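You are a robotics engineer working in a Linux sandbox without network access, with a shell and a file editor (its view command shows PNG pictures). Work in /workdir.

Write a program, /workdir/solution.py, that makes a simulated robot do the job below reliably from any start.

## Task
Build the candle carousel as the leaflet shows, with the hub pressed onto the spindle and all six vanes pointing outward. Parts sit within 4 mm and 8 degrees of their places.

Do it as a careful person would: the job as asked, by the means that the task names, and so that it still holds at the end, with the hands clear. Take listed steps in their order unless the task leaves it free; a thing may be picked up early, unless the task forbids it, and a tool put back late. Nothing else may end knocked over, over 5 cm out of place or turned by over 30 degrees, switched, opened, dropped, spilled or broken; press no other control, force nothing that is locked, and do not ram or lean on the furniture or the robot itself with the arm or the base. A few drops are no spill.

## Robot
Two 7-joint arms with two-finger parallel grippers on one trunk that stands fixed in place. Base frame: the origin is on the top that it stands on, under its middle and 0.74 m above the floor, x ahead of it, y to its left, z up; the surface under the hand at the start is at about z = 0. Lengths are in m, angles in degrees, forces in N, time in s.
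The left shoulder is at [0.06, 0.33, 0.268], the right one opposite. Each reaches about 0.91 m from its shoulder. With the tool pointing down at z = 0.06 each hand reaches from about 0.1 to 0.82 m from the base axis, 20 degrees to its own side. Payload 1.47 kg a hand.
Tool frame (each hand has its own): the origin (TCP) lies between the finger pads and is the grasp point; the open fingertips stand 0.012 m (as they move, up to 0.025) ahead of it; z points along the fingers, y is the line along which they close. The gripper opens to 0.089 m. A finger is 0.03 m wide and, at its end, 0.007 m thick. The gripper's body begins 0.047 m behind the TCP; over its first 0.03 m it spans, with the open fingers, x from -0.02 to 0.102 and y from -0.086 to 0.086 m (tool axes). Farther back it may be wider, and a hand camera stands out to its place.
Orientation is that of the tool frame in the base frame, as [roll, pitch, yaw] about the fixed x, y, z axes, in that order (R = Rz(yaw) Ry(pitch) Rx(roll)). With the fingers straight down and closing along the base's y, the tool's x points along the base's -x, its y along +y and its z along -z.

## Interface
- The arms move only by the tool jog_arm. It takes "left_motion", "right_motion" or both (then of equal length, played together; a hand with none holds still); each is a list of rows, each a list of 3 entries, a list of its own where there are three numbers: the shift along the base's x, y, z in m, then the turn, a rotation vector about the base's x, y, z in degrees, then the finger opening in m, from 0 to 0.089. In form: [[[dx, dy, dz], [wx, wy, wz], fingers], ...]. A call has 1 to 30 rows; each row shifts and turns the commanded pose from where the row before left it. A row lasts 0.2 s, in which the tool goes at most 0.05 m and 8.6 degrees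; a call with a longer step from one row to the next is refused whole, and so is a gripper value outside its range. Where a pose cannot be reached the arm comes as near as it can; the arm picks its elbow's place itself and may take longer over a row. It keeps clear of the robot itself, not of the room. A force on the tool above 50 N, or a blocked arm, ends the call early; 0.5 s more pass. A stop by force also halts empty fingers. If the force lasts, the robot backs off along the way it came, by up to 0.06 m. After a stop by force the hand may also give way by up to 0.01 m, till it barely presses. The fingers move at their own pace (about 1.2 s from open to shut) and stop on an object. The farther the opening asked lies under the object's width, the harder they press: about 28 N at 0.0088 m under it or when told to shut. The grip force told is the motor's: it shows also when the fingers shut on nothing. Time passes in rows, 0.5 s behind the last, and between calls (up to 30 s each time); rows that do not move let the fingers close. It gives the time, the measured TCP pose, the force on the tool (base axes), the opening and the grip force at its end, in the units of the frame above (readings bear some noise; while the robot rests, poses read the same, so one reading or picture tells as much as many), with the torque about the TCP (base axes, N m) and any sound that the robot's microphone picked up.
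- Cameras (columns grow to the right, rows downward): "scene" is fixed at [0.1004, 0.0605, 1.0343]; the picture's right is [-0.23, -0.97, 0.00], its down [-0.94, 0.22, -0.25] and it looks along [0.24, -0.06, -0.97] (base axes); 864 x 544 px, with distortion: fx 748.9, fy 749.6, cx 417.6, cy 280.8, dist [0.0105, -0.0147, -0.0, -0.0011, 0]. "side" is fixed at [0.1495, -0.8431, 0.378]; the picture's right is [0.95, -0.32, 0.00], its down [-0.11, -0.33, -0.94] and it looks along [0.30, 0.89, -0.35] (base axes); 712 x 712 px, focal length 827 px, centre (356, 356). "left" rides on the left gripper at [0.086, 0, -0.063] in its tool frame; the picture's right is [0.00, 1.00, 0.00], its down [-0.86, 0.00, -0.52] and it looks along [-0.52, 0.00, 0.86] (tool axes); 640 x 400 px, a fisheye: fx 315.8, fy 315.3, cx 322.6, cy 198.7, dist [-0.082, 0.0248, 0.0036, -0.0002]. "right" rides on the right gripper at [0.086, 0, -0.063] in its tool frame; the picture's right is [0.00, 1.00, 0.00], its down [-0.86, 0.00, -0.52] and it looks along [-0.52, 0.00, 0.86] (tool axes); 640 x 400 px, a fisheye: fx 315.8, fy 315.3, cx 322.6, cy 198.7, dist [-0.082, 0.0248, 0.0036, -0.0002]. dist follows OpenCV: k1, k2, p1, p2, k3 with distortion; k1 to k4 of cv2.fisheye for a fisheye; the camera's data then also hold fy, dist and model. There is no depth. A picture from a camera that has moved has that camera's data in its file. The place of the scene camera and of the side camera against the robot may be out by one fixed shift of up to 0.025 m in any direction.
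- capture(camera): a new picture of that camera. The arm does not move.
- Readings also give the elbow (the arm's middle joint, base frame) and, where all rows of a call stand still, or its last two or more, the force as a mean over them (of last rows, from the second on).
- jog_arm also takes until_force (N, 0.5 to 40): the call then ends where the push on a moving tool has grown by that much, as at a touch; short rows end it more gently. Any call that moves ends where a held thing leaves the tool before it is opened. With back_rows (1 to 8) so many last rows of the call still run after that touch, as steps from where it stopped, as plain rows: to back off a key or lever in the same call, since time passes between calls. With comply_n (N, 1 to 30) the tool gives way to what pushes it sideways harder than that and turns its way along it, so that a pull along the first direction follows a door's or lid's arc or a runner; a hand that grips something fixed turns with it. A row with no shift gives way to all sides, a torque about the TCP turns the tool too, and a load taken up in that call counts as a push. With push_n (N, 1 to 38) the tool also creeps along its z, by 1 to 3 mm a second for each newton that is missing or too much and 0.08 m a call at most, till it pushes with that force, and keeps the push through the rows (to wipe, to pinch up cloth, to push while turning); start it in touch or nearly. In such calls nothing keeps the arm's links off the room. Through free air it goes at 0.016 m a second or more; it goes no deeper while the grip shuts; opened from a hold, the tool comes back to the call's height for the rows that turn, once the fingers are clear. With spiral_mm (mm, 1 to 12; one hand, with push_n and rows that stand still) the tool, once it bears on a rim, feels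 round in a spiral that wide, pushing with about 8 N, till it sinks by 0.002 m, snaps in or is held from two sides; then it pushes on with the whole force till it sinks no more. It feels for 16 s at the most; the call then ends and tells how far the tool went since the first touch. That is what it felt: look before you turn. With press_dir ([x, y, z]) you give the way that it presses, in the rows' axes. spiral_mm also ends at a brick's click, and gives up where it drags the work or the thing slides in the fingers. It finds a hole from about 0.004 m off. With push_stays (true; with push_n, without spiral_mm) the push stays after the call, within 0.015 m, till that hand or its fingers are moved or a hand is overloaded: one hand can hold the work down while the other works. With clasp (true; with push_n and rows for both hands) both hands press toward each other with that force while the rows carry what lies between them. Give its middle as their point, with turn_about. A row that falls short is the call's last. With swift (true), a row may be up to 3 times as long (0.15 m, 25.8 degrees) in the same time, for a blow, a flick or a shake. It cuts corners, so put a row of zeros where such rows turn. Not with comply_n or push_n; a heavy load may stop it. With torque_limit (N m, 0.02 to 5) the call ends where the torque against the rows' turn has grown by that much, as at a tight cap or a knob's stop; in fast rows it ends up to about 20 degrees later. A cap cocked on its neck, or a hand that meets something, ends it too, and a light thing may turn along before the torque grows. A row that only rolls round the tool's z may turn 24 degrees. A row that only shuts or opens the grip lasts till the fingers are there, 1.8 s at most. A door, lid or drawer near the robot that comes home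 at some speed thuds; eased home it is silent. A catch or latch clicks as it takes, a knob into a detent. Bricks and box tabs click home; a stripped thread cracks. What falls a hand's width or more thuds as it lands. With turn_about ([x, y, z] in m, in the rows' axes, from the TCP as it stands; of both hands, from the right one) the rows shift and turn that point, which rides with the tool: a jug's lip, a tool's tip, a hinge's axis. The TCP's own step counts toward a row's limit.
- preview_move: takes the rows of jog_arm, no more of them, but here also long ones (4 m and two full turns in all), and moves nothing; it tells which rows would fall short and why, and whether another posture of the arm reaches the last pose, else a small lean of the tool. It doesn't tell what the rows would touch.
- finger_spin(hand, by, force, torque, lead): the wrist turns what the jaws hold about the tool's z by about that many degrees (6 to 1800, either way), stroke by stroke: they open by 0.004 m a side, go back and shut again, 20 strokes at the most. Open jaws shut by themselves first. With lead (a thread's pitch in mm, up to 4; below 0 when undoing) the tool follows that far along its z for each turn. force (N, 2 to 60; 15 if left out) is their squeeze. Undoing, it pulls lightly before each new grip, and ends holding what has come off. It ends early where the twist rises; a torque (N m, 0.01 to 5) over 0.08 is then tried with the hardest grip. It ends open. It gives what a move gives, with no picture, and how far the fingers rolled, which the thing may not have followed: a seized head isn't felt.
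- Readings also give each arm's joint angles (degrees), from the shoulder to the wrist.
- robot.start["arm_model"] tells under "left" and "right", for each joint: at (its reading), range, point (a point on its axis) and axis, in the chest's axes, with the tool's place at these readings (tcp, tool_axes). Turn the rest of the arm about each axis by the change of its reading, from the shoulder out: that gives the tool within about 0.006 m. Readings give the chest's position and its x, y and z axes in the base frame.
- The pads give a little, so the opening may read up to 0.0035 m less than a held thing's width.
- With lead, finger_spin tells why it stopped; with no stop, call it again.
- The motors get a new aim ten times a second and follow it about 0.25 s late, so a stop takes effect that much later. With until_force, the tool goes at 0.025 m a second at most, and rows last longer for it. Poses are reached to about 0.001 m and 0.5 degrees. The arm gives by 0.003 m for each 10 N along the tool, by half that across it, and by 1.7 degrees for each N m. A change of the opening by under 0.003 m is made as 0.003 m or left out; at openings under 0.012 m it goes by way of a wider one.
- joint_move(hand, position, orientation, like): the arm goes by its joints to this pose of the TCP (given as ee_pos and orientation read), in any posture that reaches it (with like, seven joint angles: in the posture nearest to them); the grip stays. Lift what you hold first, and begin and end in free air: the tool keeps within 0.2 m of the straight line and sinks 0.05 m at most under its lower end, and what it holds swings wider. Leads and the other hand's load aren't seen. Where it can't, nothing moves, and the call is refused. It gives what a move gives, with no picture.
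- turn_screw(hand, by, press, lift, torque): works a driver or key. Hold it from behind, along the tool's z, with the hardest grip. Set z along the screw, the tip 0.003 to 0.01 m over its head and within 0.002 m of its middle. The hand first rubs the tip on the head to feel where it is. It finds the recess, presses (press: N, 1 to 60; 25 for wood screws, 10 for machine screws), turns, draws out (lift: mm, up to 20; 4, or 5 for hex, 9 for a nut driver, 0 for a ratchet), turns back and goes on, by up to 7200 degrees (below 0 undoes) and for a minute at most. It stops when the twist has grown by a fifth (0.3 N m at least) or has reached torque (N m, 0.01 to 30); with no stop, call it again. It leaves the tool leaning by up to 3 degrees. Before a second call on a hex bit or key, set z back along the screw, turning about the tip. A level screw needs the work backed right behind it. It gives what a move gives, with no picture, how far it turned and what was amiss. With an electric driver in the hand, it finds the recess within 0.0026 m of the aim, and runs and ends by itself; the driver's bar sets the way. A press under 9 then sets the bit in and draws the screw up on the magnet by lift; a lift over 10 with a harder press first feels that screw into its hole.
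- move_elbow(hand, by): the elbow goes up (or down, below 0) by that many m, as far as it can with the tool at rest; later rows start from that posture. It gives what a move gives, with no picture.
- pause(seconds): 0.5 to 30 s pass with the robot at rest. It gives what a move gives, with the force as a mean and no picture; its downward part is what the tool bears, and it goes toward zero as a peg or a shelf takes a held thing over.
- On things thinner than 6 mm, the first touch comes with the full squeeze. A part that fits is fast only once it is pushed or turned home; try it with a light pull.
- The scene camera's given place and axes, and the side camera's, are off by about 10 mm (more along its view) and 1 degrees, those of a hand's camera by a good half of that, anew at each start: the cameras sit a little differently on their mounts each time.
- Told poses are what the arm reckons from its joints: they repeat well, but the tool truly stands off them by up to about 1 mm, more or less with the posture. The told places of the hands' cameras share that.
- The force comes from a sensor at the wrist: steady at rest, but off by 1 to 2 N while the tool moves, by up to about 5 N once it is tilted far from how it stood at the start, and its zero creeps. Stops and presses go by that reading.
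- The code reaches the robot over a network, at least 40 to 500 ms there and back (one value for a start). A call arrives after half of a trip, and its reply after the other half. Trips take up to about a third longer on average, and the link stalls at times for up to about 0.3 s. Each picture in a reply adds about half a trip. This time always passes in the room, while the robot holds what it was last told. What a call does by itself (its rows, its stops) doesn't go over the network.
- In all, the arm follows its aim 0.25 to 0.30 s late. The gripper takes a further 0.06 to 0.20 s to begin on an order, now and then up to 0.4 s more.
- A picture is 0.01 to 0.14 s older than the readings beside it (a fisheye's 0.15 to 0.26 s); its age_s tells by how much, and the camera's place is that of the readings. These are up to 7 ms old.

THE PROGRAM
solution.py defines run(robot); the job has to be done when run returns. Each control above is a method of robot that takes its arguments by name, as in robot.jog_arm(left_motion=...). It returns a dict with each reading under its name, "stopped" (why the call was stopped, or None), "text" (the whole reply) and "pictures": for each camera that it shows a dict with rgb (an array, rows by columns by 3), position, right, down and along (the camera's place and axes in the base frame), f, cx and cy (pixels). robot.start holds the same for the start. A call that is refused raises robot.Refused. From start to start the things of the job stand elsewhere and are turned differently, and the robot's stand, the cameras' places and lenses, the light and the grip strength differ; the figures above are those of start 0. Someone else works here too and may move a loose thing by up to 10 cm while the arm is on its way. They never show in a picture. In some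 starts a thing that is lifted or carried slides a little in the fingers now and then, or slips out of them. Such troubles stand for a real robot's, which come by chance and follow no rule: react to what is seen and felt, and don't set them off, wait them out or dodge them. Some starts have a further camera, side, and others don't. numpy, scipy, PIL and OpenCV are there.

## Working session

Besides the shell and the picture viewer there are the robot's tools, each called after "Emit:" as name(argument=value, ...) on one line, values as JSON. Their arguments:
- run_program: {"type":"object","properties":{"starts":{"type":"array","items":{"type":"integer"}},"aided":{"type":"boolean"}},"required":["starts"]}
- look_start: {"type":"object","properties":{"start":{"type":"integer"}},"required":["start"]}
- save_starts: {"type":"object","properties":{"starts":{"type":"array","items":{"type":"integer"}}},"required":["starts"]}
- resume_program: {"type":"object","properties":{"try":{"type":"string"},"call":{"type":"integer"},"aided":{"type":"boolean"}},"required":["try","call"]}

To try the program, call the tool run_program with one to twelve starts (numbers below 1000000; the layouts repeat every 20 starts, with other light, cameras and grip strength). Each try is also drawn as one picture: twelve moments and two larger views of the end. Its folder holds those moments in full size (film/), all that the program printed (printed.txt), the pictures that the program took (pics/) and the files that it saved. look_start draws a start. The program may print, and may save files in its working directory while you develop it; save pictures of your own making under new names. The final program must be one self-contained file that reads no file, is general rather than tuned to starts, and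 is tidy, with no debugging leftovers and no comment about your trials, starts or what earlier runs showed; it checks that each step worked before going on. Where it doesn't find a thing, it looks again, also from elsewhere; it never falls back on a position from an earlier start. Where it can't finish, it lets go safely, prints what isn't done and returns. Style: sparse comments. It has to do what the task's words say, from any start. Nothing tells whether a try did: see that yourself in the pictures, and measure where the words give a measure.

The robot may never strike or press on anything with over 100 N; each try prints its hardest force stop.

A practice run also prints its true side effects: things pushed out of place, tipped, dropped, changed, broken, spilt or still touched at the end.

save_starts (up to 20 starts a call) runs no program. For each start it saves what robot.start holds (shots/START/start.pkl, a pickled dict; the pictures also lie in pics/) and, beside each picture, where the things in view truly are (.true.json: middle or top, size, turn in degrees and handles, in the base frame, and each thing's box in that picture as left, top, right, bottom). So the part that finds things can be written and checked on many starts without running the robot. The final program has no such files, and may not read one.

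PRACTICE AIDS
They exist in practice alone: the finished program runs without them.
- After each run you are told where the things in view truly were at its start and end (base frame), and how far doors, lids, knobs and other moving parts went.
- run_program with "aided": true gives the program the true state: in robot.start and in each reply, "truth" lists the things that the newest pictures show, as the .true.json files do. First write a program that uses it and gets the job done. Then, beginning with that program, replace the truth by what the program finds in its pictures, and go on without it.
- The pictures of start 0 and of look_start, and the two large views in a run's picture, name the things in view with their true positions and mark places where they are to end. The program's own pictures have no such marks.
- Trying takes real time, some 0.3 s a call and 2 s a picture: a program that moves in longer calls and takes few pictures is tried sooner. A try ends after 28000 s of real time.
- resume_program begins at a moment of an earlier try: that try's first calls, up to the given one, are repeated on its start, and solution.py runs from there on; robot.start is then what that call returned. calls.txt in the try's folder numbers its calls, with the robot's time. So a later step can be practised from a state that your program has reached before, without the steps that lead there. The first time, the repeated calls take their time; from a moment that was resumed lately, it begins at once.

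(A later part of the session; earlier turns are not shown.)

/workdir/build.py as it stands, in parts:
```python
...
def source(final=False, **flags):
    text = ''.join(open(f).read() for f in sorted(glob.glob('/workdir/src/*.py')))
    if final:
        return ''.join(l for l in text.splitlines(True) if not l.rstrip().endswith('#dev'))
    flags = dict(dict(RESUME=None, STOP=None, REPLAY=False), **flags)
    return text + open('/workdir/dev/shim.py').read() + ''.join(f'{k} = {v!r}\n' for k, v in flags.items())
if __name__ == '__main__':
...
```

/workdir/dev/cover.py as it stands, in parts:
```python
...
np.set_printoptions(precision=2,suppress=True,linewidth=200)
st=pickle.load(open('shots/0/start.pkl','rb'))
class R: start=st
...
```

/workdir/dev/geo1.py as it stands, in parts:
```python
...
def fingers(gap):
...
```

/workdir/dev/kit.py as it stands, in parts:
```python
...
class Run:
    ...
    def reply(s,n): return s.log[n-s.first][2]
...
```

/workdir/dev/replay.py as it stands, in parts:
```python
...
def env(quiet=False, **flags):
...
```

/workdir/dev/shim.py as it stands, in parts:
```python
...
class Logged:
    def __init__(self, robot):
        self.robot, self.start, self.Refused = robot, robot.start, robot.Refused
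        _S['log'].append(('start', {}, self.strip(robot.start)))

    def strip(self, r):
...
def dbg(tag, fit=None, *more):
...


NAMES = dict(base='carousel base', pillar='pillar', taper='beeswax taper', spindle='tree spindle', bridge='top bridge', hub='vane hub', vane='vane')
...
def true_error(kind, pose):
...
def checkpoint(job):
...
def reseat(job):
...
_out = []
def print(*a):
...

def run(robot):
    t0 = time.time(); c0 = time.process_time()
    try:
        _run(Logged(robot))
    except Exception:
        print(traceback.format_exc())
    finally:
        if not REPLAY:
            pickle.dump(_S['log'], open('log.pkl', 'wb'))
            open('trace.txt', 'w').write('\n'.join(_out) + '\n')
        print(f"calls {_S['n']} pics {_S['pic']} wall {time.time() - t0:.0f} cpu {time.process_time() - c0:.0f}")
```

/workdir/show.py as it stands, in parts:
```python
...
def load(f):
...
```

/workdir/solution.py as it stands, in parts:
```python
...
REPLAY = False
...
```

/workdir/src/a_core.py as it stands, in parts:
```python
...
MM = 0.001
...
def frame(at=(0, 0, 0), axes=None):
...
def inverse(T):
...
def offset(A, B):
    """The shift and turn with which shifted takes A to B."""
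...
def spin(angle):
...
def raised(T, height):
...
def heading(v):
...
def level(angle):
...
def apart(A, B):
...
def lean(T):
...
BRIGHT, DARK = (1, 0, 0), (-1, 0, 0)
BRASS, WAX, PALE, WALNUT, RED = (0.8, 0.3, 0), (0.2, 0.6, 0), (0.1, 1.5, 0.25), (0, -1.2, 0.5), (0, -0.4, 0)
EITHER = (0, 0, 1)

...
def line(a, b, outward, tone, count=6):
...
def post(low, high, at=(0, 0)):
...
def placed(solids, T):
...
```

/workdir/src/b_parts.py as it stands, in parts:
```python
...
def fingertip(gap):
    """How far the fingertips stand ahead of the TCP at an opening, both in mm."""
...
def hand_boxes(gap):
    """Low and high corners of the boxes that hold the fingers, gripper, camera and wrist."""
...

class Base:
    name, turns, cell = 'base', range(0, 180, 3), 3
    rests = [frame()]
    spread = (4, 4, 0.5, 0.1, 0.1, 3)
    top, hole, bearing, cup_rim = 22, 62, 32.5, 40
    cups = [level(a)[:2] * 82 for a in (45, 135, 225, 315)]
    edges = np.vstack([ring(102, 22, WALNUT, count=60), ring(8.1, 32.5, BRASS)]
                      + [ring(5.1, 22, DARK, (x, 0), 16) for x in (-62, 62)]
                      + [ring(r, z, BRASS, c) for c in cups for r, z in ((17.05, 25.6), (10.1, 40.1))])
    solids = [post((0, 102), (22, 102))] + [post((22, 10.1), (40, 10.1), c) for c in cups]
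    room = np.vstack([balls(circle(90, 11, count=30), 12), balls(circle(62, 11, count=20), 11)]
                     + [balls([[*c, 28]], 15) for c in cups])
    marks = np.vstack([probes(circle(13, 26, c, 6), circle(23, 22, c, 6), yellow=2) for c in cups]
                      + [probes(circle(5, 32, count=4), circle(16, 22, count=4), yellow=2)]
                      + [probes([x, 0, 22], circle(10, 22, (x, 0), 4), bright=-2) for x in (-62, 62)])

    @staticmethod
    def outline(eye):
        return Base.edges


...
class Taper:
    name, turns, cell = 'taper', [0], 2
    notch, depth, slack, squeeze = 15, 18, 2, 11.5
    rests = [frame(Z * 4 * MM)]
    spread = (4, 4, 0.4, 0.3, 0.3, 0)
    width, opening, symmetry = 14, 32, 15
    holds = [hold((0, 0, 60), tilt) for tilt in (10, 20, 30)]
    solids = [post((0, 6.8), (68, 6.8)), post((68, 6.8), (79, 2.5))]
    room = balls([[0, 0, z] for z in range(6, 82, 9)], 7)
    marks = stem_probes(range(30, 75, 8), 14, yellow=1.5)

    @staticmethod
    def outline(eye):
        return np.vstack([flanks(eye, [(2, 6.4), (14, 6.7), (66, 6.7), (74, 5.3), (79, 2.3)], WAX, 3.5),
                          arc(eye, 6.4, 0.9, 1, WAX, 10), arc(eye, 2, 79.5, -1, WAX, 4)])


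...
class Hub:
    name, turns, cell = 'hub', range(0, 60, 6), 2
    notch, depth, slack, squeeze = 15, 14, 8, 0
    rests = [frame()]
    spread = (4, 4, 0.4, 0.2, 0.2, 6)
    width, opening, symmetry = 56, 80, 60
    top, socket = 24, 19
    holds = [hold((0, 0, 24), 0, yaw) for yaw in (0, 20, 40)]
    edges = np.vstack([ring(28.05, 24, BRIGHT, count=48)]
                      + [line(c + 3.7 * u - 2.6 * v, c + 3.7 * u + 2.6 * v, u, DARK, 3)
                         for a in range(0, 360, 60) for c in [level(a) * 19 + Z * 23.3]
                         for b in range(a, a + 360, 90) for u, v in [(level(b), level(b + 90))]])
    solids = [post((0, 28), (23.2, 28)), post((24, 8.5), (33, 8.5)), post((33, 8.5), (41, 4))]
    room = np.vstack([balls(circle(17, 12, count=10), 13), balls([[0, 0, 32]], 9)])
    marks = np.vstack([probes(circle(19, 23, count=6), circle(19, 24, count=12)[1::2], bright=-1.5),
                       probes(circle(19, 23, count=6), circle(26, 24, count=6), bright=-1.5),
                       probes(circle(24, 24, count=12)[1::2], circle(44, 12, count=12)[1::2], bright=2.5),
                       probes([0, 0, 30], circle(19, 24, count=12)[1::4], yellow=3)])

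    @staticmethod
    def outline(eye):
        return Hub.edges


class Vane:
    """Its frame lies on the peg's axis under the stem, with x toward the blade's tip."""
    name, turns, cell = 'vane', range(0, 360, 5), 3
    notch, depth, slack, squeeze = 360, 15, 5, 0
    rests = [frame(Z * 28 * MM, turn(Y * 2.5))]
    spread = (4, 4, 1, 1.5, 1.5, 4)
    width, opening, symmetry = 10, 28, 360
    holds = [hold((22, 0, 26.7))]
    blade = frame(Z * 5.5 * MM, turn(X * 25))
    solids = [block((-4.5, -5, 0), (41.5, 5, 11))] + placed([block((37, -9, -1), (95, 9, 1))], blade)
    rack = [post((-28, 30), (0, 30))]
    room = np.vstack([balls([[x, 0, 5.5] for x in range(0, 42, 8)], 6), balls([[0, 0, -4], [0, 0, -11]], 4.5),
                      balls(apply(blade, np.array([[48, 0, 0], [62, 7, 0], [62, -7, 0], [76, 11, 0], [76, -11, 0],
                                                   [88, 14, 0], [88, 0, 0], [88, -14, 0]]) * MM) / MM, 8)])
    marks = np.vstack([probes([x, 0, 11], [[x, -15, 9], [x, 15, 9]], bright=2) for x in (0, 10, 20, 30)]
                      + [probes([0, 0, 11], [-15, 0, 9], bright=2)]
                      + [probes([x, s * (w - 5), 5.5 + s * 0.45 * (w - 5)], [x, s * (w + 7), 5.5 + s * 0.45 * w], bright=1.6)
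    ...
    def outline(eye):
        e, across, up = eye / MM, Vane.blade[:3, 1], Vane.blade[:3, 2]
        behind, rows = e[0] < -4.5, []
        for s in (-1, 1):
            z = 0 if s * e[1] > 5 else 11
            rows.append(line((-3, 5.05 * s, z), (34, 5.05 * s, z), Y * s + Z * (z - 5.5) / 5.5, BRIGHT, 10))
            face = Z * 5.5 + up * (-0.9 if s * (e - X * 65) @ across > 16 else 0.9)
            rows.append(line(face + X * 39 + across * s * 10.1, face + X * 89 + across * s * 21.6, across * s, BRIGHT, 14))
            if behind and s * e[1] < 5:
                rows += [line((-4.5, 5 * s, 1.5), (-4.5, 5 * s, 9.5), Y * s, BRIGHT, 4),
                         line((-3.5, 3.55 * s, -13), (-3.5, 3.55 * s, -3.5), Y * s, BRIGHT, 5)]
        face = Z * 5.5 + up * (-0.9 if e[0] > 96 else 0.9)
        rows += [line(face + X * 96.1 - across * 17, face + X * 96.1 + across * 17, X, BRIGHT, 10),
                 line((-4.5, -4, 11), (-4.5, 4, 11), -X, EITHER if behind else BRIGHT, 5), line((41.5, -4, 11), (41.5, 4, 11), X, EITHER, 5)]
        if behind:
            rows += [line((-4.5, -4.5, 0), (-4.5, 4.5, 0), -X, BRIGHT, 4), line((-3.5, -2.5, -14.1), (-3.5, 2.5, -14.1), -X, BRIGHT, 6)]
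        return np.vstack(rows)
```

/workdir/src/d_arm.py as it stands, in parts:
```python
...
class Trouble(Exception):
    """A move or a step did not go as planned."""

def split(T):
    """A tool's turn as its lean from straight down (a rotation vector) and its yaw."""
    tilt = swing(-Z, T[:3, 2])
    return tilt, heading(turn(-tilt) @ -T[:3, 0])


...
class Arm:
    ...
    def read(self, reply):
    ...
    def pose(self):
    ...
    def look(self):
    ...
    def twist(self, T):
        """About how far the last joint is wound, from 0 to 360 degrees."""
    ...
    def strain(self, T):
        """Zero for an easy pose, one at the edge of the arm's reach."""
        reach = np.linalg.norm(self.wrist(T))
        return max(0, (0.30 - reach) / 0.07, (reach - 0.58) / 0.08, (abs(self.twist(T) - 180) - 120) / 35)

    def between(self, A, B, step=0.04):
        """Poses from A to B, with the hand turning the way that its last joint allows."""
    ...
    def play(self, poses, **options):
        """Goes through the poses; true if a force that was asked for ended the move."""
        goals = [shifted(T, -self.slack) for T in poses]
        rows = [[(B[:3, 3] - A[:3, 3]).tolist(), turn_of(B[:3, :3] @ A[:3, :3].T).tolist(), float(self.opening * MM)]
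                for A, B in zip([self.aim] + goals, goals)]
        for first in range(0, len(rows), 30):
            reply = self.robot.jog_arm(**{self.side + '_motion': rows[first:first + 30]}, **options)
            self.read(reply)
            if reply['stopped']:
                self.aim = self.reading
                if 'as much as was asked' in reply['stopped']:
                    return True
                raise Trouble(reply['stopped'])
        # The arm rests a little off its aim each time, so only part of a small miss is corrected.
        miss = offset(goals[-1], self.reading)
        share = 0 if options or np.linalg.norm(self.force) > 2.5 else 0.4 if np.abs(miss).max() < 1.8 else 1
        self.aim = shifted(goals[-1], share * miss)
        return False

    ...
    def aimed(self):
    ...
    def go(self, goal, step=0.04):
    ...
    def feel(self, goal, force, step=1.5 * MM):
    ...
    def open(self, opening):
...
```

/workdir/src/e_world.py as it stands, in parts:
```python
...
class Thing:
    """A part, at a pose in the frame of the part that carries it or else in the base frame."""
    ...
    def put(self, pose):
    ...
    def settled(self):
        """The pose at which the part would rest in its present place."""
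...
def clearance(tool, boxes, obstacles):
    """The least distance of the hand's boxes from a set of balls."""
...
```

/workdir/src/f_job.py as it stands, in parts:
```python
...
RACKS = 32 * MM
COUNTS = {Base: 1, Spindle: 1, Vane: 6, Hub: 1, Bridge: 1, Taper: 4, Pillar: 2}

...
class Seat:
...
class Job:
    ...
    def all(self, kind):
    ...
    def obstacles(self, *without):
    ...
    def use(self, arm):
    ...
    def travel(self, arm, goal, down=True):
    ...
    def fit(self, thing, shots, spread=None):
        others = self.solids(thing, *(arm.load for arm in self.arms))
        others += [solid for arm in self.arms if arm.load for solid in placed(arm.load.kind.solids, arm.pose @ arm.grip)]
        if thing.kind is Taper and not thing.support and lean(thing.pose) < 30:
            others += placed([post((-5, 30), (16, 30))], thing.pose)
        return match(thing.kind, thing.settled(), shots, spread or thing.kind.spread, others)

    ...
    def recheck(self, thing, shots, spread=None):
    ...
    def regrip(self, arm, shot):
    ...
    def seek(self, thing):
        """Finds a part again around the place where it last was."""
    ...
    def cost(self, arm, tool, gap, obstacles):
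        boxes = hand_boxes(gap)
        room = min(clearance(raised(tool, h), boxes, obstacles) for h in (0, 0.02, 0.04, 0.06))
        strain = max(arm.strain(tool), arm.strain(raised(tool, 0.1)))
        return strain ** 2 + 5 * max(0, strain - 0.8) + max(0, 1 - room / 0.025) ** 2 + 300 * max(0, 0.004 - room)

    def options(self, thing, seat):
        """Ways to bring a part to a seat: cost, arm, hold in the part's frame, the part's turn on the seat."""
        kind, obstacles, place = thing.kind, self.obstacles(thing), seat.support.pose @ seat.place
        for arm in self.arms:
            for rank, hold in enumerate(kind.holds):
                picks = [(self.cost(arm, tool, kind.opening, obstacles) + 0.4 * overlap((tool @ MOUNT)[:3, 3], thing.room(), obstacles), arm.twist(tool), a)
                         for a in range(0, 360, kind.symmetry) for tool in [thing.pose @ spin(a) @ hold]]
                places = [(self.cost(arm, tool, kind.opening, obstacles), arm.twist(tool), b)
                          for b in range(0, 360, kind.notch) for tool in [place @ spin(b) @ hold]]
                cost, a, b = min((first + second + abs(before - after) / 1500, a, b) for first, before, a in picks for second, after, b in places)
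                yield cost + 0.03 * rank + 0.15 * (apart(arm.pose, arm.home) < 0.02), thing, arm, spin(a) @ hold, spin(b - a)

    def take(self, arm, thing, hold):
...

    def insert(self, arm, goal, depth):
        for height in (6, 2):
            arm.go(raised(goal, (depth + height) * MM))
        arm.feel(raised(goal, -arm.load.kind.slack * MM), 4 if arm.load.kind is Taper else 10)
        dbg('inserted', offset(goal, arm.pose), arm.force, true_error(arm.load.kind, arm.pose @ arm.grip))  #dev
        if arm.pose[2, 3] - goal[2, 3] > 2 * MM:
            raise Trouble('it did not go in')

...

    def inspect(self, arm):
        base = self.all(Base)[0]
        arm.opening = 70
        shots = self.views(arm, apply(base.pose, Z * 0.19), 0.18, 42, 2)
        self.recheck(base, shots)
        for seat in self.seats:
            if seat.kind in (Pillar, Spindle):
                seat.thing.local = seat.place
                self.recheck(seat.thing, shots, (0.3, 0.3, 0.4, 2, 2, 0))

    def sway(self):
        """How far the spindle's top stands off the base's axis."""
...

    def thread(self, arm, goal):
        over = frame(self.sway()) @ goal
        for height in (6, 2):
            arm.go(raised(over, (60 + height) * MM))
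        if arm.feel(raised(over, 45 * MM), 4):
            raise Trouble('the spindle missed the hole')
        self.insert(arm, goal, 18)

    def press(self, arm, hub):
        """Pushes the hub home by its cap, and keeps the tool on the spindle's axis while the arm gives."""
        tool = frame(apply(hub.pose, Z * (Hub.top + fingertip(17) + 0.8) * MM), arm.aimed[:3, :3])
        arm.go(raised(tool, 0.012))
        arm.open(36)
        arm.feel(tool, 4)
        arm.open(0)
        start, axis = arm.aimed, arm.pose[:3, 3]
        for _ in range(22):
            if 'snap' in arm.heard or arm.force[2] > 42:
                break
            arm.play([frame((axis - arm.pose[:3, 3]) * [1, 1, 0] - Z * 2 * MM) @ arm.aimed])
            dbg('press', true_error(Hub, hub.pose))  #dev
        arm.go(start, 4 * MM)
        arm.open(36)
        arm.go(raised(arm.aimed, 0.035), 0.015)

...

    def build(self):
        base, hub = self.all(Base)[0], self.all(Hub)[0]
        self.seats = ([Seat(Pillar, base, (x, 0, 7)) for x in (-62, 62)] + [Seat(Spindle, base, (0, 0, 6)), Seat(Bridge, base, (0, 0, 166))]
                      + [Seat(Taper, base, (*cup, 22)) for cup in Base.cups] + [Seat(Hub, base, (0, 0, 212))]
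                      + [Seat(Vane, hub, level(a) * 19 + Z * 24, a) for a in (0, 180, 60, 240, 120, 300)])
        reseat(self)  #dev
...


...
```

View /workdir/v/s.png

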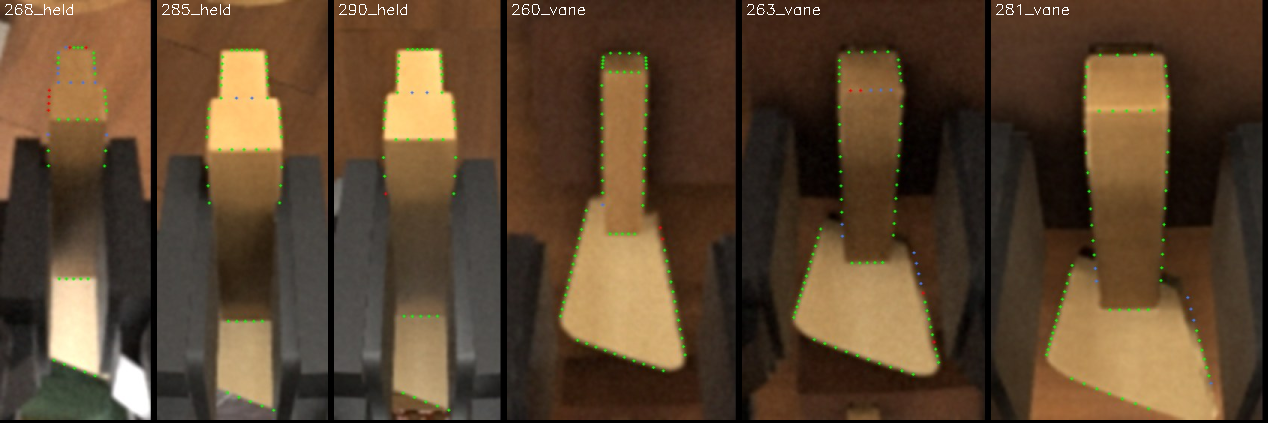

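```bash
cd /workdir && python3 - <<'EOF'
s=open('src/b_parts.py').read()
s=s.replace("EITHER = (0, 0, 1)","EITHER = (0, 0, 1)")
s=s.replace("""                rows += [line((-4.5, 5 * s, 1.5), (-4.5, 5 * s, 9.5), Y * s, BRIGHT, 4),
                         line((-3.5, 3.55 * s, -13), (-3.5, 3.55 * s, -3.5), Y * s, BRIGHT, 5)]""","""                rows += [line((-4.5, 5 * s, 1.5), (-4.5, 5 * s, 9.5), Y * s, BIRCH, 4),
                         line((-3.5, 3.55 * s, -13), (-3.5, 3.55 * s, -3.5), Y * s, BIRCH, 5)]""")
s=s.replace("line((-3.5, -2.5, -14.1), (-3.5, 2.5, -14.1), -X, BRIGHT, 6)","line((-3.5, -2.5, -14.1), (-3.5, 2.5, -14.1), -X, BIRCH, 6)")
s=s.replace("    holds = [hold((22, 0, 26.7))]\n","    holds = [hold((22, 0, 26.7)), hold((27, 0, 26.9), -10)]\n")
s=s.replace("""    notch, depth, slack, squeeze = 15, 14, 8, 0
    rests = [frame()]
    spread = (4, 4, 0.4, 0.2, 0.2, 6)""","""    notch, depth, slack, squeeze = 60, 23, 5, 0
    rests = [frame()]
    spread = (4, 4, 0.4, 0.2, 0.2, 6)""")
s=s.replace("""    solids = [post((0, 6.8), (68, 6.8)), post((68, 6.8), (79, 2.5))]
""","""    solids = [post((0, 6.8), (68, 6.8)), post((68, 6.8), (79, 2.5))]
    rack = [post((-5, 30), (16, 30))]
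""")
s=s.replace("class Base:\n","class Kind:\n    rack = []\n\n\nclass Base(Kind):\n")
for k in ('Pillar','Taper','Spindle','Bridge','Hub','Vane'): s=s.replace(f"class {k}:",f"class {k}(Kind):")
open('src/b_parts.py','w').write(s)
s=open('src/a_core.py').read()
s=s.replace("EITHER = (0, 0, 1)","BIRCH, EITHER = (0.3, 1.0, 0.3), (0, 0, 1)")
open('src/a_core.py','w').write(s)

s=open('src/d_arm.py').read()
s=s.replace('''def split(T):''','''class Slipped(Trouble):
    """The part has left the fingers."""


def split(T):''')
s=s.replace("                raise Trouble(reply['stopped'])","                raise (Slipped if 'left the tool' in reply['stopped'] else Trouble)(reply['stopped'])")
open('src/d_arm.py','w').write(s)

s=open('src/f_job.py').read()
s=s.replace("""        if thing.kind is Taper and not thing.support and lean(thing.pose) < 30:
            others += placed([post((-5, 30), (16, 30))], thing.pose)
""","""        if not thing.support and lean(thing.pose) < 30:
            others += placed(thing.kind.rack, thing.settled())
""")
a=s.index("    def insert(self"); b=s.index("    def inspect(self")
s=s[:a]+'''    def sight(self, arm, seat):
        """Measures the held part and what it goes onto in one picture."""
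        shot = arm.look()
        self.regrip(arm, shot)
        self.recheck(seat.support, [shot], SIGHTING.get(seat.kind))

    def insert(self, arm, seat, goal, rim, floor=0):
        """Lowers the held part past a rim to a floor, both in mm over its seat, and tries a little aside after a miss."""
        kind = seat.kind
        force, clear = 4 if kind is Taper or floor else 10, True

        def height():
            return (arm.pose[2, 3] - goal()[2, 3]) / MM

        for along, across in ASIDE:
            yaw = split(goal())[1]
            aim = frame((level(yaw) * along + level(yaw + 90) * across) * MM) @ goal()
            if clear:
                for over in (5, 2):
                    arm.go(raised(aim, (rim + over) * MM))
            else:
                aim = raised(arm.aimed, -height() * MM)
            arm.feel(raised(aim, (floor or -kind.slack) * MM), force * (1 if clear else 1.5))
            dbg(f'inserted {kind.name} {along} {across}', offset(goal(), arm.pose), arm.force, true_error(kind, arm.pose @ arm.grip))  #dev
            if height() > floor + 1.5:
                self.sight(arm, seat)
            if height() < floor + 2:
                return
            clear = not clear or height() > rim - 4
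            if clear:
                arm.go(raised(arm.aimed, max(2, rim + 3 - height()) * MM), 0.01)
        raise Trouble(f'the {kind.name} did not go in')

    def bring(self, arm, seat, turned):
        kind = seat.kind

        def goal():
            return seat.support.pose @ seat.place @ turned @ inverse(arm.grip)

        def on_spindle():
            return frame(self.sway()) @ goal()

        hover = (kind.depth + 18) * MM
        self.travel(arm, raised(goal(), hover), down=False)
        for _ in range(4):
            self.sight(arm, seat)
            over = raised(goal(), arm.pose[2, 3] - goal()[2, 3])
            if apart(arm.pose, over) < 5 * MM and apart(over, goal()) < hover + 0.04:
                break
            arm.play(arm.between(arm.aimed, over) + [over] + arm.between(over, raised(goal(), hover), 0.02))
        if kind is Bridge:
            self.insert(arm, seat, on_spindle, kind.depth, 45)
            self.insert(arm, seat, goal, 18)
        else:
            self.insert(arm, seat, on_spindle if kind is Hub else goal, kind.depth)

    def choose(self, seat):
        free = [thing for thing in self.all(seat.kind) if not thing.support]
        if seat.kind is Vane:
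            # The wheel will overhang the nearest vanes, so they go first.
            free = [min(free, key=lambda thing: apart(thing.pose, seat.support.pose))]
        return min((option for thing in free for option in self.options(thing, seat)), key=lambda option: option[0])

    def mount(self, seat):
        """Takes a part and puts it on its seat."""
        kind, support = seat.kind, seat.support
        cost, thing, arm, hold, turned = self.choose(seat)
        dbg(f'plan {kind.name} {arm.side} cost {cost:.2f}', thing.pose @ hold, support.pose @ seat.place @ turned @ hold)  #dev
        self.use(arm)
        if kind in (Bridge, Hub):
            self.inspect(arm)
        self.take(arm, thing, hold)
        arm.heard = ''
        self.bring(arm, seat, turned)
        arm.load = None
        thing.support, thing.rest, seat.thing = support, seat.place, thing
        thing.put(arm.pose @ arm.grip)
        arm.open(kind.opening)
        arm.go(raised(arm.aimed, 0.055), 0.015)
        self.recheck(thing, [arm.look()], (1, 1, 2, 1, 1, 3))
        dbg(f'result {kind.name}', offset(support.pose @ seat.place @ turned, thing.pose))  #dev
        if kind is Hub:
            self.press(arm, thing)
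            self.recheck(thing, [arm.look()], (1, 1, 1.5, 1, 1, 5))
            thing.rest = thing.local
        elif kind is not Spindle:
            thing.local = seat.place @ turned
        checkpoint(self)  #dev

'''+s[b:]
a=s.index("    def thread(self"); b=s.index("    def press(self")
s=s[:a]+s[b:]
s=s.replace("fingertip(17) + 0.8) * MM), arm.aimed[:3, :3])\n        arm.go(raised(tool, 0.012))\n        arm.open(36)\n","fingertip(17) + 2) * MM), arm.aimed[:3, :3])\n        arm.opening = 36\n        arm.go(raised(tool, 0.025))\n")
s=s.replace("        arm.feel(tool, 4)\n","        arm.feel(tool, 4, 3 * MM)\n")
s=s.replace("COUNTS = {","""ASIDE = [(0, 0), (0, 0), (1.2, 0), (-1.2, 0), (0, 1), (0, -1), (2.4, 0), (-2.4, 0), (0, 0)]
SIGHTING = {Bridge: (0.15, 0.15, 0.1, 0.02, 0.02, 0.1), Hub: (0.15, 0.15, 0.1, 0.02, 0.02, 0.1), Vane: (3, 3, 1, 0.7, 0.7, 8)}
COUNTS = {""")
a=s.index("    def build(self")
s=s[:a]+'''    def lay_out(self):
        base, hub = self.all(Base)[0], self.all(Hub)[0]
        # The right hand cannot turn to point straight away from its shoulder, so that way goes between two sockets.
        yaw = heading(base.pose[:3, 3] - self.arms[1].shoulder) + 30 - heading(base.pose[:3, 0])
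        self.seats = ([Seat(Pillar, base, (x, 0, 7)) for x in (-62, 62)] + [Seat(Spindle, base, (0, 0, 6)), Seat(Bridge, base, (0, 0, 166))]
                      + [Seat(Taper, base, (*cup, 22)) for cup in Base.cups] + [Seat(Hub, base, (0, 0, 203), yaw)]
                      + [Seat(Vane, hub, level(a) * Hub.socket + Z * Hub.top, a) for a in range(0, 360, 60)])

    def next_seat(self):
        empty = [seat for seat in self.seats if not seat.thing]
        if empty and empty[0].kind is Vane:
            stock = np.mean([thing.pose[:3, 3] for thing in self.all(Vane) if not thing.support], axis=0)
            return max(empty, key=lambda seat: apart(seat.support.pose @ seat.place, frame(stock)))
        return empty[0] if empty else None

    def build(self):
        self.lay_out()
        reseat(self)  #dev
        for _ in range(len(self.seats) + 5):
            seat = self.next_seat()
            if not seat:
                return
            try:
                self.mount(seat)
            except Missing as trouble:
                print(trouble)
                if any(arm.load for arm in self.arms) or trouble.thing.support:
                    raise
                self.seek(trouble.thing)


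'''+s[s.index("def run(robot)"):]
open('src/f_job.py','w').write(s)
s=open('dev/shim.py').read()
s=s.replace("""        print(traceback.format_exc())
""","""        print(traceback.format_exc().strip().split('\\n')[-1]); _out.append(traceback.format_exc())
        if not REPLAY:
            lg = Logged.last
            lg.pause(seconds=1.5); lg.capture(camera='scene'); lg.capture(camera='left'); lg.capture(camera='right')
""")
s=s.replace("        self.robot, self.start, self.Refused = robot, robot.start, robot.Refused\n","        self.robot, self.start, self.Refused = robot, robot.start, robot.Refused\n        Logged.last = self\n")
open('dev/shim.py','w').write(s)
EOF
cat truth.py | head -30; cat > dev/plan.py <<'EOF'
"""Dry run of the plan on true layouts: costs, clearances and strains."""
from kit import *
import json
g=env(True); globals().update({k:v for k,v in g.items() if k not in('print','__name__')})
def layout(n):
    class R: start=pickle.load(open(f'/workdir/shots/{n}/start.pkl','rb'))
    job=Job(R); ts=json.load(open(glob.glob(f'/workdir/shots/{n}/pics/*scene.true.json')[0]))
    ts=ts if isinstance(ts,list) else ts['things']
    t=lambda name:[x for x in ts if x['name']==name][0]
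    for K in (Base,Bridge,Hub):
        x=t(NAMES[K.name]); job.things.append(Thing(K,frame([*x['centre'][:2],0])@spin(x['yaw'])))
    for K,ps in ((Pillar,[(.44,.335),(.44,.385)]),(Taper,[(.44,y) for y in (.154,.196,.238,.28)]),(Spindle,[(.295,.35)]),(Vane,[(x,y) for x in (.273,.335,.397) for y in (-.1605,-.3025)])):
        for p in ps: job.things.append(Thing(K,frame([*p,0])@spin(-90)@K.rests[0]))
    for a in job.arms: a.reading=a.aim=a.home
    return job
if __name__=='__main__':
  for n in map(int,sys.argv[1:]):
    job=layout(n); job.lay_out(); out=[]
    while (seat:=job.next_seat()):
        cost,thing,arm,h,turned=job.choose(seat); ob=job.obstacles(thing); ob2=job.obstacles(thing,seat.support) if seat.kind is Vane else ob; bx=hand_boxes(seat.kind.opening)
        A=thing.pose@h; B=seat.support.pose@seat.place@turned@h
        c=[min(clearance(raised(T,z),bx,o) for z in np.arange(0,.25,.01))/MM for T,o in ((A,ob),(B,ob2))]
        out.append(f"{seat.kind.name[0]}{arm.side[0].upper()}{np.linalg.norm(split(A)[0]):.0f}:{c[0]:.0f}/{c[1]:.0f}"+(f"!{max(arm.strain(A),arm.strain(B)):.1f}" if max(arm.strain(A),arm.strain(B))>0.7 else ''))
        thing.support,seat.thing=seat.support,thing; thing.local=seat.place@turned
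        for a in job.arms: a.reading=a.aim=B if a is arm else a.home
    print(n,' '.join(out))
EOF
cd dev && python3 plan.py $(seq 0 19)
```

```text
import json,glob,sys
def truth(s):
    out={}
    for f in glob.glob(f'/workdir/shots/{s}/pics/*.true.json'):
        for t in json.load(open(f))['things']:
            out[(t['name'],tuple(t['centre']))]=t
    return sorted(out.values(),key=lambda t:(t['name'],t['centre']))
if __name__=='__main__':
  import pickle
  for s in range(20):
    st=pickle.load(open(f'/workdir/shots/{s}/start.pkl','rb'))
    print('==',s,st['left_ee_pos'],st['right_ee_pos'],st['chest position'],list(st['pictures']),st['pictures']['scene']['position'])
    for t in truth(s): print('  ',t['name'],t['centre'],t['size'],t['yaw'],t['tilt'],t['foot_top_z'])
0 pL0:17/101 pL0:58/87 sL0:84/36 bR0:71/6 tR10:10/12 tL10:10/12 tL10:10/12 tL20:101/12 hL0:25/-4 vR12:-5/25!1.0 vR12:12/7 vR2:23/7!0.9 vR12:27/7 vR12:27/7 vR12:76/7!1.1
1 pL0:17/101 pL0:61/52 sL0:84/31 bR0:26/6 tL10:10/13 tL10:10/12 tL10:10/13 tL10:94/12 hR0:30/-4 vL12:-2/25!1.0 vR12:18/7!1.0 vR12:21/7!1.0 vR12:27/7 vR12:75/7!1.1 vR12:129/7
2 pL0:17/101 pL0:58/87 sL0:84/36 bR0:25/6 tR10:10/12 tL10:10/12 tL10:10/12 tL20:89/12 hR0:60/-4 vR12:10/25!1.0 vR12:13/7 vR2:22/7!0.9 vR12:27/7 vR12:27/7 vR12:76/7!1.1
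3 pL0:17/101 pL0:61/65 sL0:77/36 bR0:28/6 tL10:10/13 tL10:10/12 tL10:10/13 tL10:83/12 hL0:9/-4 vL12:13/25!1.0 vR2:7/7 vL2:13/7!0.8 vR12:27/7 vR12:75/7!1.1 vR12:147/7
4 pL0:17/102 pL0:80/43 sL0:78/36 bR0:55/6 tR10:10/12 tL10:10/12 tL10:10/12 tL20:99/12 hR0:52/-4 vR12:-0/25!1.0 vR12:5/7 vR2:17/7!0.9 vR12:27/7 vR12:27/7 vR12:76/7!1.1
5 pL0:17/101 pL0:80/65 sL0:78/38 bR0:5/6 tL10:10/13 tL10:10/12 tL10:10/13 tL10:101/12 hR0:19/-4 vL12:25/25!1.0 vR2:22/7 vL2:22/7!0.8 vR12:27/7 vR12:75/7!1.1 vR12:158/7
6 pL0:17/101 pL0:58/87 sL0:84/36 bR0:61/6 tL10:10/12 tL10:10/12 tL10:10/12 tL10:129/12 hL0:10/-4 vL12:4/25!1.0 vR12:7/7!1.0 vL2:5/7!0.8 vR12:27/7 vR12:75/7!1.1 vR12:136/7
7 pL0:17/101 pL0:62/65 sL0:78/36 bR0:61/6 tL10:10/12 tL10:10/12 tL10:10/12 tL20:88/12 hR0:57/-4 vR12:12/25!1.0 vR12:13/7 vR2:21/7!0.9 vR12:27/7 vR12:27/7 vR12:76/7!1.1
8 pL0:17/101 pL0:61/65 sL0:84/31 bR0:33/6 tL10:10/13 tL10:10/12 tL10:10/13 tL10:66/12 hR0:30/-4 vL12:12/25!1.0 vR12:16/7 vR2:5/7!0.9 vR12:27/7 vR12:70/7 vR12:76/7!1.1
9 pL0:17/101 pL0:80/65 sL0:78/38 bR0:39/6 tL10:10/13 tL10:10/12 tL10:10/13 tL10:130/12 hR0:34/-4 vL12:7/25!1.0 vR12:6/7!1.0 vL2:10/7!0.8 vR12:27/7 vR12:75/7!1.1 vR12:140/7
10 pL0:17/101 pL0:77/43 sL0:78/38 bR0:42/6 tL10:10/13 tL10:10/12 tL10:10/13 tL10:139/12 hR0:37/-4 vL12:0/25!1.0 vR2:-2/7 vL2:8/7!0.8 vR12:27/7 vR12:75/7!1.1 vR12:129/7
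11 pL0:17/101 pL0:61/65 sL0:77/36 bR0:35/6 tL10:10/13 tL10:10/12 tL10:10/13 tL10:92/12 hL0:9/-4 vL12:3/25!1.1 vR12:8/7 vL2:15/7!0.8 vR12:27/7!1.1 vR12:27/7 vR12:139/7
12 pL0:17/101 pL0:82/90 sL0:78/36 bR0:41/6 tL10:10/12 tL10:10/13 tL10:10/12 tL10:86/13 hR0:27/-4 vL12:16/25!1.1 vR12:5/7 vL2:15/7!0.8 vR12:27/7!1.1 vR12:27/7 vR12:139/7
13 pL0:17/101 pL0:80/65 sL0:78/38 bR0:47/6 tL10:10/13 tL10:10/12 tL10:10/13 tL10:89/12 hL0:28/-4 vL12:-3/25!1.0 vR12:16/7 vL12:17/7!1.1 vR12:27/7 vR12:70/7 vR12:76/7!1.1
14 pL0:17/101 pL0:80/65 sL0:78/38 bL0:30/6 tL10:10/13 tL10:10/12 tL10:10/13 tL10:87/12 hR0:47/-4 vL12:2/25!1.0 vR12:23/7 vL12:21/7!1.1 vR12:27/7 vR12:70/7 vR12:76/7!1.1
15 pL0:17/101 pL0:58/87 sL0:77/38 bR0:53/6 tL10:10/12 tL10:10/12 tL10:10/12 tL10:124/12 hR0:38/-4 vL12:3/25!1.0 vR12:13/7 vR2:5/7!0.9 vR12:27/7 vR12:70/7 vR12:76/7!1.1
16 pL0:17/101 pL0:62/55 sL0:77/36 bR0:35/6 tL10:10/13 tL10:10/12 tL10:10/13 tL10:89/12 hR0:49/-4 vL12:3/25!1.0 vR12:21/7!1.0 vL2:3/7!0.8 vR12:27/7 vR12:75/7!1.1 vR12:135/7
17 pL0:17/101 pL0:77/43 sL0:78/38 bR0:48/6 tL10:10/13 tL10:10/12 tL10:10/13 tL10:71/12 hL0:12/-4 vL12:17/25!1.0 vR12:30/7 vR2:15/7!0.9 vR12:27/7 vR12:70/7 vR12:76/7!1.1
18 pL0:17/101 pL0:77/65 sL0:78/36 bR0:18/6 tL10:10/12 tL10:10/13 tL10:10/12 tL10:83/13 hR0:33/-4 vL12:3/25!1.0 vR12:16/7!1.0 vL2:12/7!0.8 vR12:27/7 vR12:75/7!1.1 vR12:136/7
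19 pL0:17/101 pL0:61/78 sL0:84/36 bR0:48/6 tR10:10/12 tL10:10/12 tL10:10/12 tL10:122/12 hR0:52/-4 vR12:4/25!1.0 vR12:6/7 vR2:14/7!0.9 vR12:27/7 vR12:27/7 vR12:76/7!1.1
```

```bash
cd /workdir && python3 - <<'EOF'
import pickle
st=pickle.load(open('shots/0/start.pkl','rb'))
m=st['arm_model']['right']
print([ (j['range']) for j in (m['joints'] if isinstance(m,dict) and 'joints' in m else m)] if True else '')
s=open('src/b_parts.py').read()
s=s.replace("holds = [hold((22, 0, 26.7)), hold((27, 0, 26.9), -10)]","holds = [hold((22, 0, 26.7)), hold((22.5, 0, 27.5), -10), hold((26, 0, 28.3), -20)]")
open('src/b_parts.py','w').write(s)
s=open('src/f_job.py').read()
a=s.index("    def choose(self"); b=s.index("        dbg(f'plan")
s=s[:a]+'''    def choose(self, seats):
        kind, support = seats[0].kind, seats[0].support
        free = [thing for thing in self.all(kind) if not thing.support]
        if kind is Vane:
            # The wheel will overhang the nearest vanes, so they go first and that side is filled last.
            stock = frame(np.mean([thing.pose[:3, 3] for thing in free], axis=0))
            free = [min(free, key=lambda thing: apart(thing.pose, support.pose))]
            seats = sorted(seats, key=lambda seat: apart(support.pose @ seat.place, stock))[2:] or seats
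        return min((option for seat in seats for thing in free for option in self.options(thing, seat)), key=lambda option: option[0])

    def mount(self, seats):
        """Takes a part and puts it on one of the seats."""
        cost, thing, seat, arm, hold, turned = self.choose(seats)
        kind, support = seat.kind, seat.support
'''+s[b:]
s=s.replace("0.02), thing, arm, spin(a)","0.02), thing, seat, arm, spin(a)")
s=s.replace("places = [(self.cost(arm, tool, kind.opening, obstacles), arm","places = [(self.cost(arm, tool, kind.opening, around), arm")
s=s.replace("        kind, obstacles, place = thing.kind, self.obstacles(thing), seat.support.pose @ seat.place\n","        kind, place = thing.kind, seat.support.pose @ seat.place\n        obstacles, around = self.obstacles(thing), self.obstacles(thing, seat.support, *self.all(Spindle) * (kind is Hub))\n")
s=s.replace("cost + 0.03 * rank","cost + 0.15 * rank")
a=s.index("    def next_seat(self"); b=s.index("    def build(self")
s=s[:a]+'''    def due(self):
        """The empty seats of the leaflet's next step."""
        empty = [seat for seat in self.seats if not seat.thing]
        return [seat for seat in empty if seat.kind is empty[0].kind]

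'''+s[b:]
s=s.replace("""            seat = self.next_seat()
            if not seat:
                return
            try:
                self.mount(seat)""","""            if not self.due():
                return
            try:
                self.mount(self.due())""")
open('src/f_job.py','w').write(s)
s=open('dev/plan.py').read()
s=s.replace("while (seat:=job.next_seat()):","while job.due():").replace("cost,thing,arm,h,turned=job.choose(seat)","cost,thing,seat,arm,h,turned=job.choose(job.due())")
open('dev/plan.py','w').write(s)
EOF
cd dev && time python3 plan.py $(seq 0 19) | cut -d' ' -f1,6-
```

```text
0 tR10:10/12 tL10:10/12 tL10:10/12 tL20:101/12 hL0:25/-4 vR12:-5/25!1.0 vR12:12/7 vR2:23/7!0.9 vR12:27/7 vR12:27/7 vR12:76/7!1.1
1 tL10:10/13 tL10:10/12 tL10:10/13 tL10:94/12 hR0:30/-4 vL12:-2/25!1.0 vR12:18/7!1.0 vR12:21/7!1.0 vR12:27/7 vR12:75/7!1.1 vR12:129/7
2 tR10:10/12 tL10:10/12 tL10:10/12 tL20:89/12 hR0:60/-4 vR12:10/25!1.0 vR12:13/7 vR2:22/7!0.9 vR12:27/7 vR12:27/7 vR12:76/7!1.1
3 tL10:10/13 tL10:10/12 tL10:10/13 tL10:83/12 hL0:9/-4 vL12:13/25!1.0 vR2:7/7 vL2:13/7!0.8 vR12:27/7 vR12:75/7!1.1 vR12:147/7
4 tR10:10/12 tL10:10/12 tL10:10/12 tL20:99/12 hR0:52/-4 vR12:-0/25!1.0 vR12:5/7 vR2:17/7!0.9 vR12:27/7 vR12:27/7 vR12:76/7!1.1
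5 tL10:10/13 tL10:10/12 tL10:10/13 tL10:101/12 hR0:19/-4 vL12:25/25!1.0 vR2:22/7 vL2:22/7!0.8 vR12:27/7 vR12:75/7!1.1 vR12:158/7
6 tL10:10/12 tL10:10/12 tL10:10/12 tL10:129/12 hL0:10/-4 vL12:4/25!1.0 vR12:7/7!1.0 vL2:5/7!0.8 vR12:27/7 vR12:75/7!1.1 vR12:136/7
7 tL10:10/12 tL10:10/12 tL10:10/12 tL20:88/12 hR0:57/-4 vR12:12/25!1.0 vR12:13/7 vR2:21/7!0.9 vR12:27/7 vR12:27/7 vR12:76/7!1.1
8 tL10:10/13 tL10:10/12 tL10:10/13 tL10:66/12 hR0:30/-4 vL12:12/25!1.0 vR12:16/7 vR2:5/7!0.9 vR12:27/7 vR12:70/7 vR12:76/7!1.1
9 tL10:10/13 tL10:10/12 tL10:10/13 tL10:130/12 hR0:34/-4 vL12:7/25!1.0 vR12:6/7!1.0 vL2:10/7!0.8 vR12:27/7 vR12:75/7!1.1 vR12:140/7
10 tL10:10/13 tL10:10/12 tL10:10/13 tL10:139/12 hR0:37/-4 vL12:0/25!1.0 vR2:-2/7 vL2:8/7!0.8 vR12:27/7 vR12:75/7!1.1 vR12:129/7
11 tL10:10/13 tL10:10/12 tL10:10/13 tL10:92/12 hL0:9/-4 vL12:3/25!1.1 vR12:8/7 vL2:15/7!0.8 vR12:27/7!1.1 vR12:27/7 vR12:139/7
12 tL10:10/12 tL10:10/13 tL10:10/12 tL10:86/13 hR0:27/-4 vL12:16/25!1.1 vR12:5/7 vL2:15/7!0.8 vR12:27/7!1.1 vR12:27/7 vR12:139/7
13 tL10:10/13 tL10:10/12 tL10:10/13 tL10:89/12 hL0:28/-4 vL12:-3/25!1.0 vR12:16/7 vL12:17/7!1.1 vR12:27/7 vR12:70/7 vR12:76/7!1.1
14 tL10:10/13 tL10:10/12 tL10:10/13 tL10:87/12 hR0:47/-4 vL12:2/25!1.0 vR12:23/7 vL12:21/7!1.1 vR12:27/7 vR12:70/7 vR12:76/7!1.1
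15 tL10:10/12 tL10:10/12 tL10:10/12 tL10:124/12 hR0:38/-4 vL12:3/25!1.0 vR12:13/7 vR2:5/7!0.9 vR12:27/7 vR12:70/7 vR12:76/7!1.1
16 tL10:10/13 tL10:10/12 tL10:10/13 tL10:89/12 hR0:49/-4 vL12:3/25!1.0 vR12:21/7!1.0 vL2:3/7!0.8 vR12:27/7 vR12:75/7!1.1 vR12:135/7
17 tL10:10/13 tL10:10/12 tL10:10/13 tL10:71/12 hL0:12/-4 vL12:17/25!1.0 vR12:30/7 vR2:15/7!0.9 vR12:27/7 vR12:70/7 vR12:76/7!1.1
18 tL10:10/12 tL10:10/13 tL10:10/12 tL10:83/13 hR0:33/-4 vL12:3/25!1.0 vR12:16/7!1.0 vL2:12/7!0.8 vR12:27/7 vR12:75/7!1.1 vR12:136/7
19 tR10:10/12 tL10:10/12 tL10:10/12 tL10:122/12 hR0:52/-4 vR12:4/25!1.0 vR12:6/7 vR2:14/7!0.9 vR12:27/7 vR12:27/7 vR12:76/7!1.1Traceback (most recent call last):
  File "<stdin>", line 4, in <module>
TypeError: string indices must be integers, not 'str'

real	0m50.906s
user	0m50.925s
sys	0m0.142s
```

```bash
cd /workdir && grep -n "holds = \[hold((22" src/b_parts.py; grep -n "def next_seat\|def due\|def choose" src/f_job.py; python3 -c "
import pickle
m=pickle.load(open('shots/0/start.pkl','rb'))['arm_model']['right']
print({k:(v if k!='joints' else [j['range'] for j in v]) for k,v in m.items()} if 'joints' in m else m)" | cut -c1-900
```

```text
190:    holds = [hold((22, 0, 26.7)), hold((27, 0, 26.9), -10)]
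279:    def choose(self, seat):
360:    def next_seat(self):
{'at': [62.41, -32.41, -24.62, 123.32, -12.97, 86.78, -137.99], 'range': [[-175.0, 175.0], [-116.0, 118.0], [-175.0, 175.0], [-3.0, 181.0], [-175.0, 175.0], [-95.0, 178.0], [-175.0, 175.0]], 'point': [[0.06, -0.33, 0.0], [0.06, -0.33, 0.0], [-0.0127, -0.4692, 0.2474], [0.0253, -0.4436, 0.273], [0.2942, -0.2248, 0.329], [0.2942, -0.2248, 0.329], [0.3507, -0.174, 0.2319]], 'axis': [[0.0, 0.0, 1.0], [-0.8863, 0.4631, 0.0], [-0.2482, -0.475, 0.8442], [-0.6428, 0.7328, 0.2233], [0.7419, 0.6681, -0.0567], [-0.6692, 0.7431, -0.0009], [0.0001, -0.001, -1.0]], 'slides': [False, False, False, False, False, False, False], 'tcp': [0.3507, -0.1742, 0.0821], 'tool_axes': [[-1.0, 0.0001, -0.0001], [0.0001, 1.0, -0.001], [0.0001, -0.001, -1.0]]}
```

```bash
cd /workdir && python3 - <<'EOF'
s=open('src/b_parts.py').read()
s=s.replace("holds = [hold((22, 0, 26.7)), hold((27, 0, 26.9), -10)]","holds = [hold((22, 0, 26.7)), hold((22.5, 0, 27.5), -10), hold((26, 0, 28.3), -20)]")
open('src/b_parts.py','w').write(s)
s=open('src/f_job.py').read()
a=s.index("    def choose(self"); b=s.index("        dbg(f'plan")
s=s[:a]+'''    def choose(self, seats):
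        kind, support = seats[0].kind, seats[0].support
        free = [thing for thing in self.all(kind) if not thing.support]
        if kind is Vane:
            # The wheel will overhang the nearest vanes, so they go first and that side is filled last.
            stock = frame(np.mean([thing.pose[:3, 3] for thing in free], axis=0))
            free = [min(free, key=lambda thing: apart(thing.pose, support.pose))]
            seats = sorted(seats, key=lambda seat: apart(support.pose @ seat.place, stock))[2:] or seats
        return min((option for seat in seats for thing in free for option in self.options(thing, seat)), key=lambda option: option[0])

    def mount(self, seats):
        """Takes a part and puts it on one of the seats."""
        cost, thing, seat, arm, hold, turned = self.choose(seats)
        kind, support = seat.kind, seat.support
'''+s[b:]
s=s.replace("0.02), thing, arm, spin(a)","0.02), thing, seat, arm, spin(a)")
s=s.replace("places = [(self.cost(arm, tool, kind.opening, obstacles), arm","places = [(self.cost(arm, tool, kind.opening, around), arm")
s=s.replace("        kind, obstacles, place = thing.kind, self.obstacles(thing), seat.support.pose @ seat.place\n","        kind, place = thing.kind, seat.support.pose @ seat.place\n        obstacles, around = self.obstacles(thing), self.obstacles(thing, seat.support, *self.all(Spindle) * (kind is Hub))\n")
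s=s.replace("cost + 0.03 * rank","cost + 0.15 * rank")
a=s.index("    def next_seat(self"); b=s.index("    def build(self")
s=s[:a]+'''    def due(self):
        """The empty seats of the leaflet's next step."""
        empty = [seat for seat in self.seats if not seat.thing]
        return [seat for seat in empty if seat.kind is empty[0].kind]

'''+s[b:]
s=s.replace("""            seat = self.next_seat()
            if not seat:
                return
            try:
                self.mount(seat)""","""            if not self.due():
                return
            try:
                self.mount(self.due())""")
open('src/f_job.py','w').write(s)
s=open('dev/plan.py').read()
s=s.replace("while (seat:=job.next_seat()):","while job.due():").replace("cost,thing,arm,h,turned=job.choose(seat)","cost,thing,seat,arm,h,turned=job.choose(job.due())")
open('dev/plan.py','w').write(s)
EOF
cd dev && time python3 plan.py $(seq 0 19) | cut -d' ' -f1,11-
```

```text
0 vR22:7/23 vR22:17/5 vR2:12/23!0.9 vR2:27/7!0.9 vR2:27/7 vR22:76/5!1.0
1 vR22:10/23 vR12:16/3!0.9 vR12:18/21!1.0 vR2:27/7!0.9 vR22:72/5!1.0 vR2:114/7
2 vR22:22/23 vR22:25/5 vR2:22/23!0.9 vR2:27/7!0.9 vR2:27/7 vR22:76/5!1.0
3 vR22:25/23 vR2:7/7 vL2:13/23!0.8 vR2:27/7!0.9 vR22:72/5!1.0 vR2:132/7
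4 vR22:12/23 vR22:15/5 vR2:15/23!0.9 vR2:27/7!0.9 vR2:27/7 vR22:76/5!1.0
5 vR12:20/21 vR2:22/7 vL2:22/23!0.8 vR2:27/7!0.9 vR22:72/5!1.0 vR2:143/7
6 vR22:16/23 vR2:1/7 vL2:5/23!0.8 vR2:27/7!0.9 vR22:72/5!1.0 vR2:121/7
7 vR22:24/23 vR22:25/5 vR2:21/23!0.9 vR2:27/7!0.9 vR2:27/7 vR22:76/5!1.0
8 vR22:24/23 vR22:27/5 vR2:5/23!0.9 vR2:27/7!0.9 vR2:75/7 vR22:76/5!1.0
9 vR22:18/23 vR12:2/3!0.9 vL2:10/23!0.8 vR2:27/7!0.9 vR22:72/5!1.0 vR2:125/7
10 vR22:9/23 vR2:-2/7 vL2:8/23!0.8 vR2:27/7!0.9 vR22:72/5!1.0 vR2:113/7
11 vL22:15/20!1.2 vR22:18/5 vL2:15/23!0.8 vR22:27/5!1.1 vR2:27/7 vR2:124/7
12 vR12:15/21!0.9 vR22:17/5 vL2:15/23!0.8 vR22:27/5!1.1 vR2:27/7 vR2:124/7
13 vR22:9/23 vR22:21/5 vL12:16/21!1.1 vR2:27/7!0.9 vR2:75/7 vR22:76/5!1.0
14 vR22:14/23 vR22:34/5 vL12:19/21!1.1 vR2:27/7!0.9 vR2:75/7 vR22:76/5!1.0
15 vR22:15/23 vR22:21/5 vR2:5/23!0.9 vR2:27/7!0.9 vR2:75/7 vR22:76/5!1.0
16 vR22:15/23 vR12:18/3!0.9 vL2:3/23!0.8 vR2:27/7!0.9 vR22:72/5!1.0 vR2:119/7
17 vR12:12/21 vR2:13/7 vR2:15/23!0.9 vR2:27/7!0.9 vR2:75/7 vR22:76/5!1.0
18 vR22:15/23 vR12:15/3!0.9 vL2:12/23!0.8 vR2:27/7!0.9 vR22:72/5!1.0 vR2:120/7
19 vR22:16/23 vR22:17/5 vR2:14/23!0.9 vR2:27/7!0.9 vR2:27/7 vR22:76/5!1.0
real	2m22.185s
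user	2m21.366s
sys	0m0.242s
```

```bash
cd /workdir && python3 - <<'EOF'
s=open('src/d_arm.py').read()
s=s.replace("(abs(self.twist(T) - 180) - 120) / 35","(abs(self.twist(T) - 180) - 120) / 46")
open('src/d_arm.py','w').write(s)
s=open('src/f_job.py').read()
s=s.replace("strain = max(arm.strain(tool), arm.strain(raised(tool, 0.1)))","strain = max(arm.strain(tool), arm.strain(raised(tool, 0.06)))")
s=s.replace("300 * max(0, 0.004 - room)","300 * max(0, 0.006 - room)")
open('src/f_job.py','w').write(s)
EOF
cd dev && python3 plan.py 6 9 10 16 3 11 13 0 | cut -d' ' -f1,10-; cd .. && python3 build.py
```

```text
6 hL0:10/-4 vR22:16/23 vL22:18/23!0.9 vR22:39/5 vR2:27/7!0.7 vR22:72/5!1.0 vR2:121/7
9 hR0:25/-4 vR22:18/23 vL22:18/23!0.9 vR2:10/7 vR2:27/7!0.7 vR22:72/5!1.0 vR2:125/7
10 hR0:52/-4 vR22:9/23 vL22:9/23!0.9 vR2:8/7 vR2:27/7!0.7 vR22:72/5!1.0 vR2:113/7
16 hR0:49/-4 vR22:15/23 vL12:18/21!0.9 vR22:38/5 vR2:27/7!0.7 vR22:72/5!1.0 vR2:119/7
3 hL0:9/-4 vR22:25/23 vL12:22/21!0.9 vR2:13/7 vR2:27/7!0.7 vR22:72/5!1.0 vR2:132/7
11 hL0:9/-4 vL22:15/20!0.9 vR22:18/23!0.8 vR2:15/7 vR22:27/5!1.0 vR2:27/7 vR2:124/7
13 hL0:35/-4 vR22:9/23 vR12:16/21!0.8 vL22:35/5!0.9 vR2:27/7!0.7 vR2:75/7 vR22:76/5!1.0
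0 hL0:25/-4 vR22:7/23 vR12:12/21!0.8 vR2:12/7 vR2:27/7!0.7 vR2:27/7 vR22:76/5!1.0
1342 lines
```

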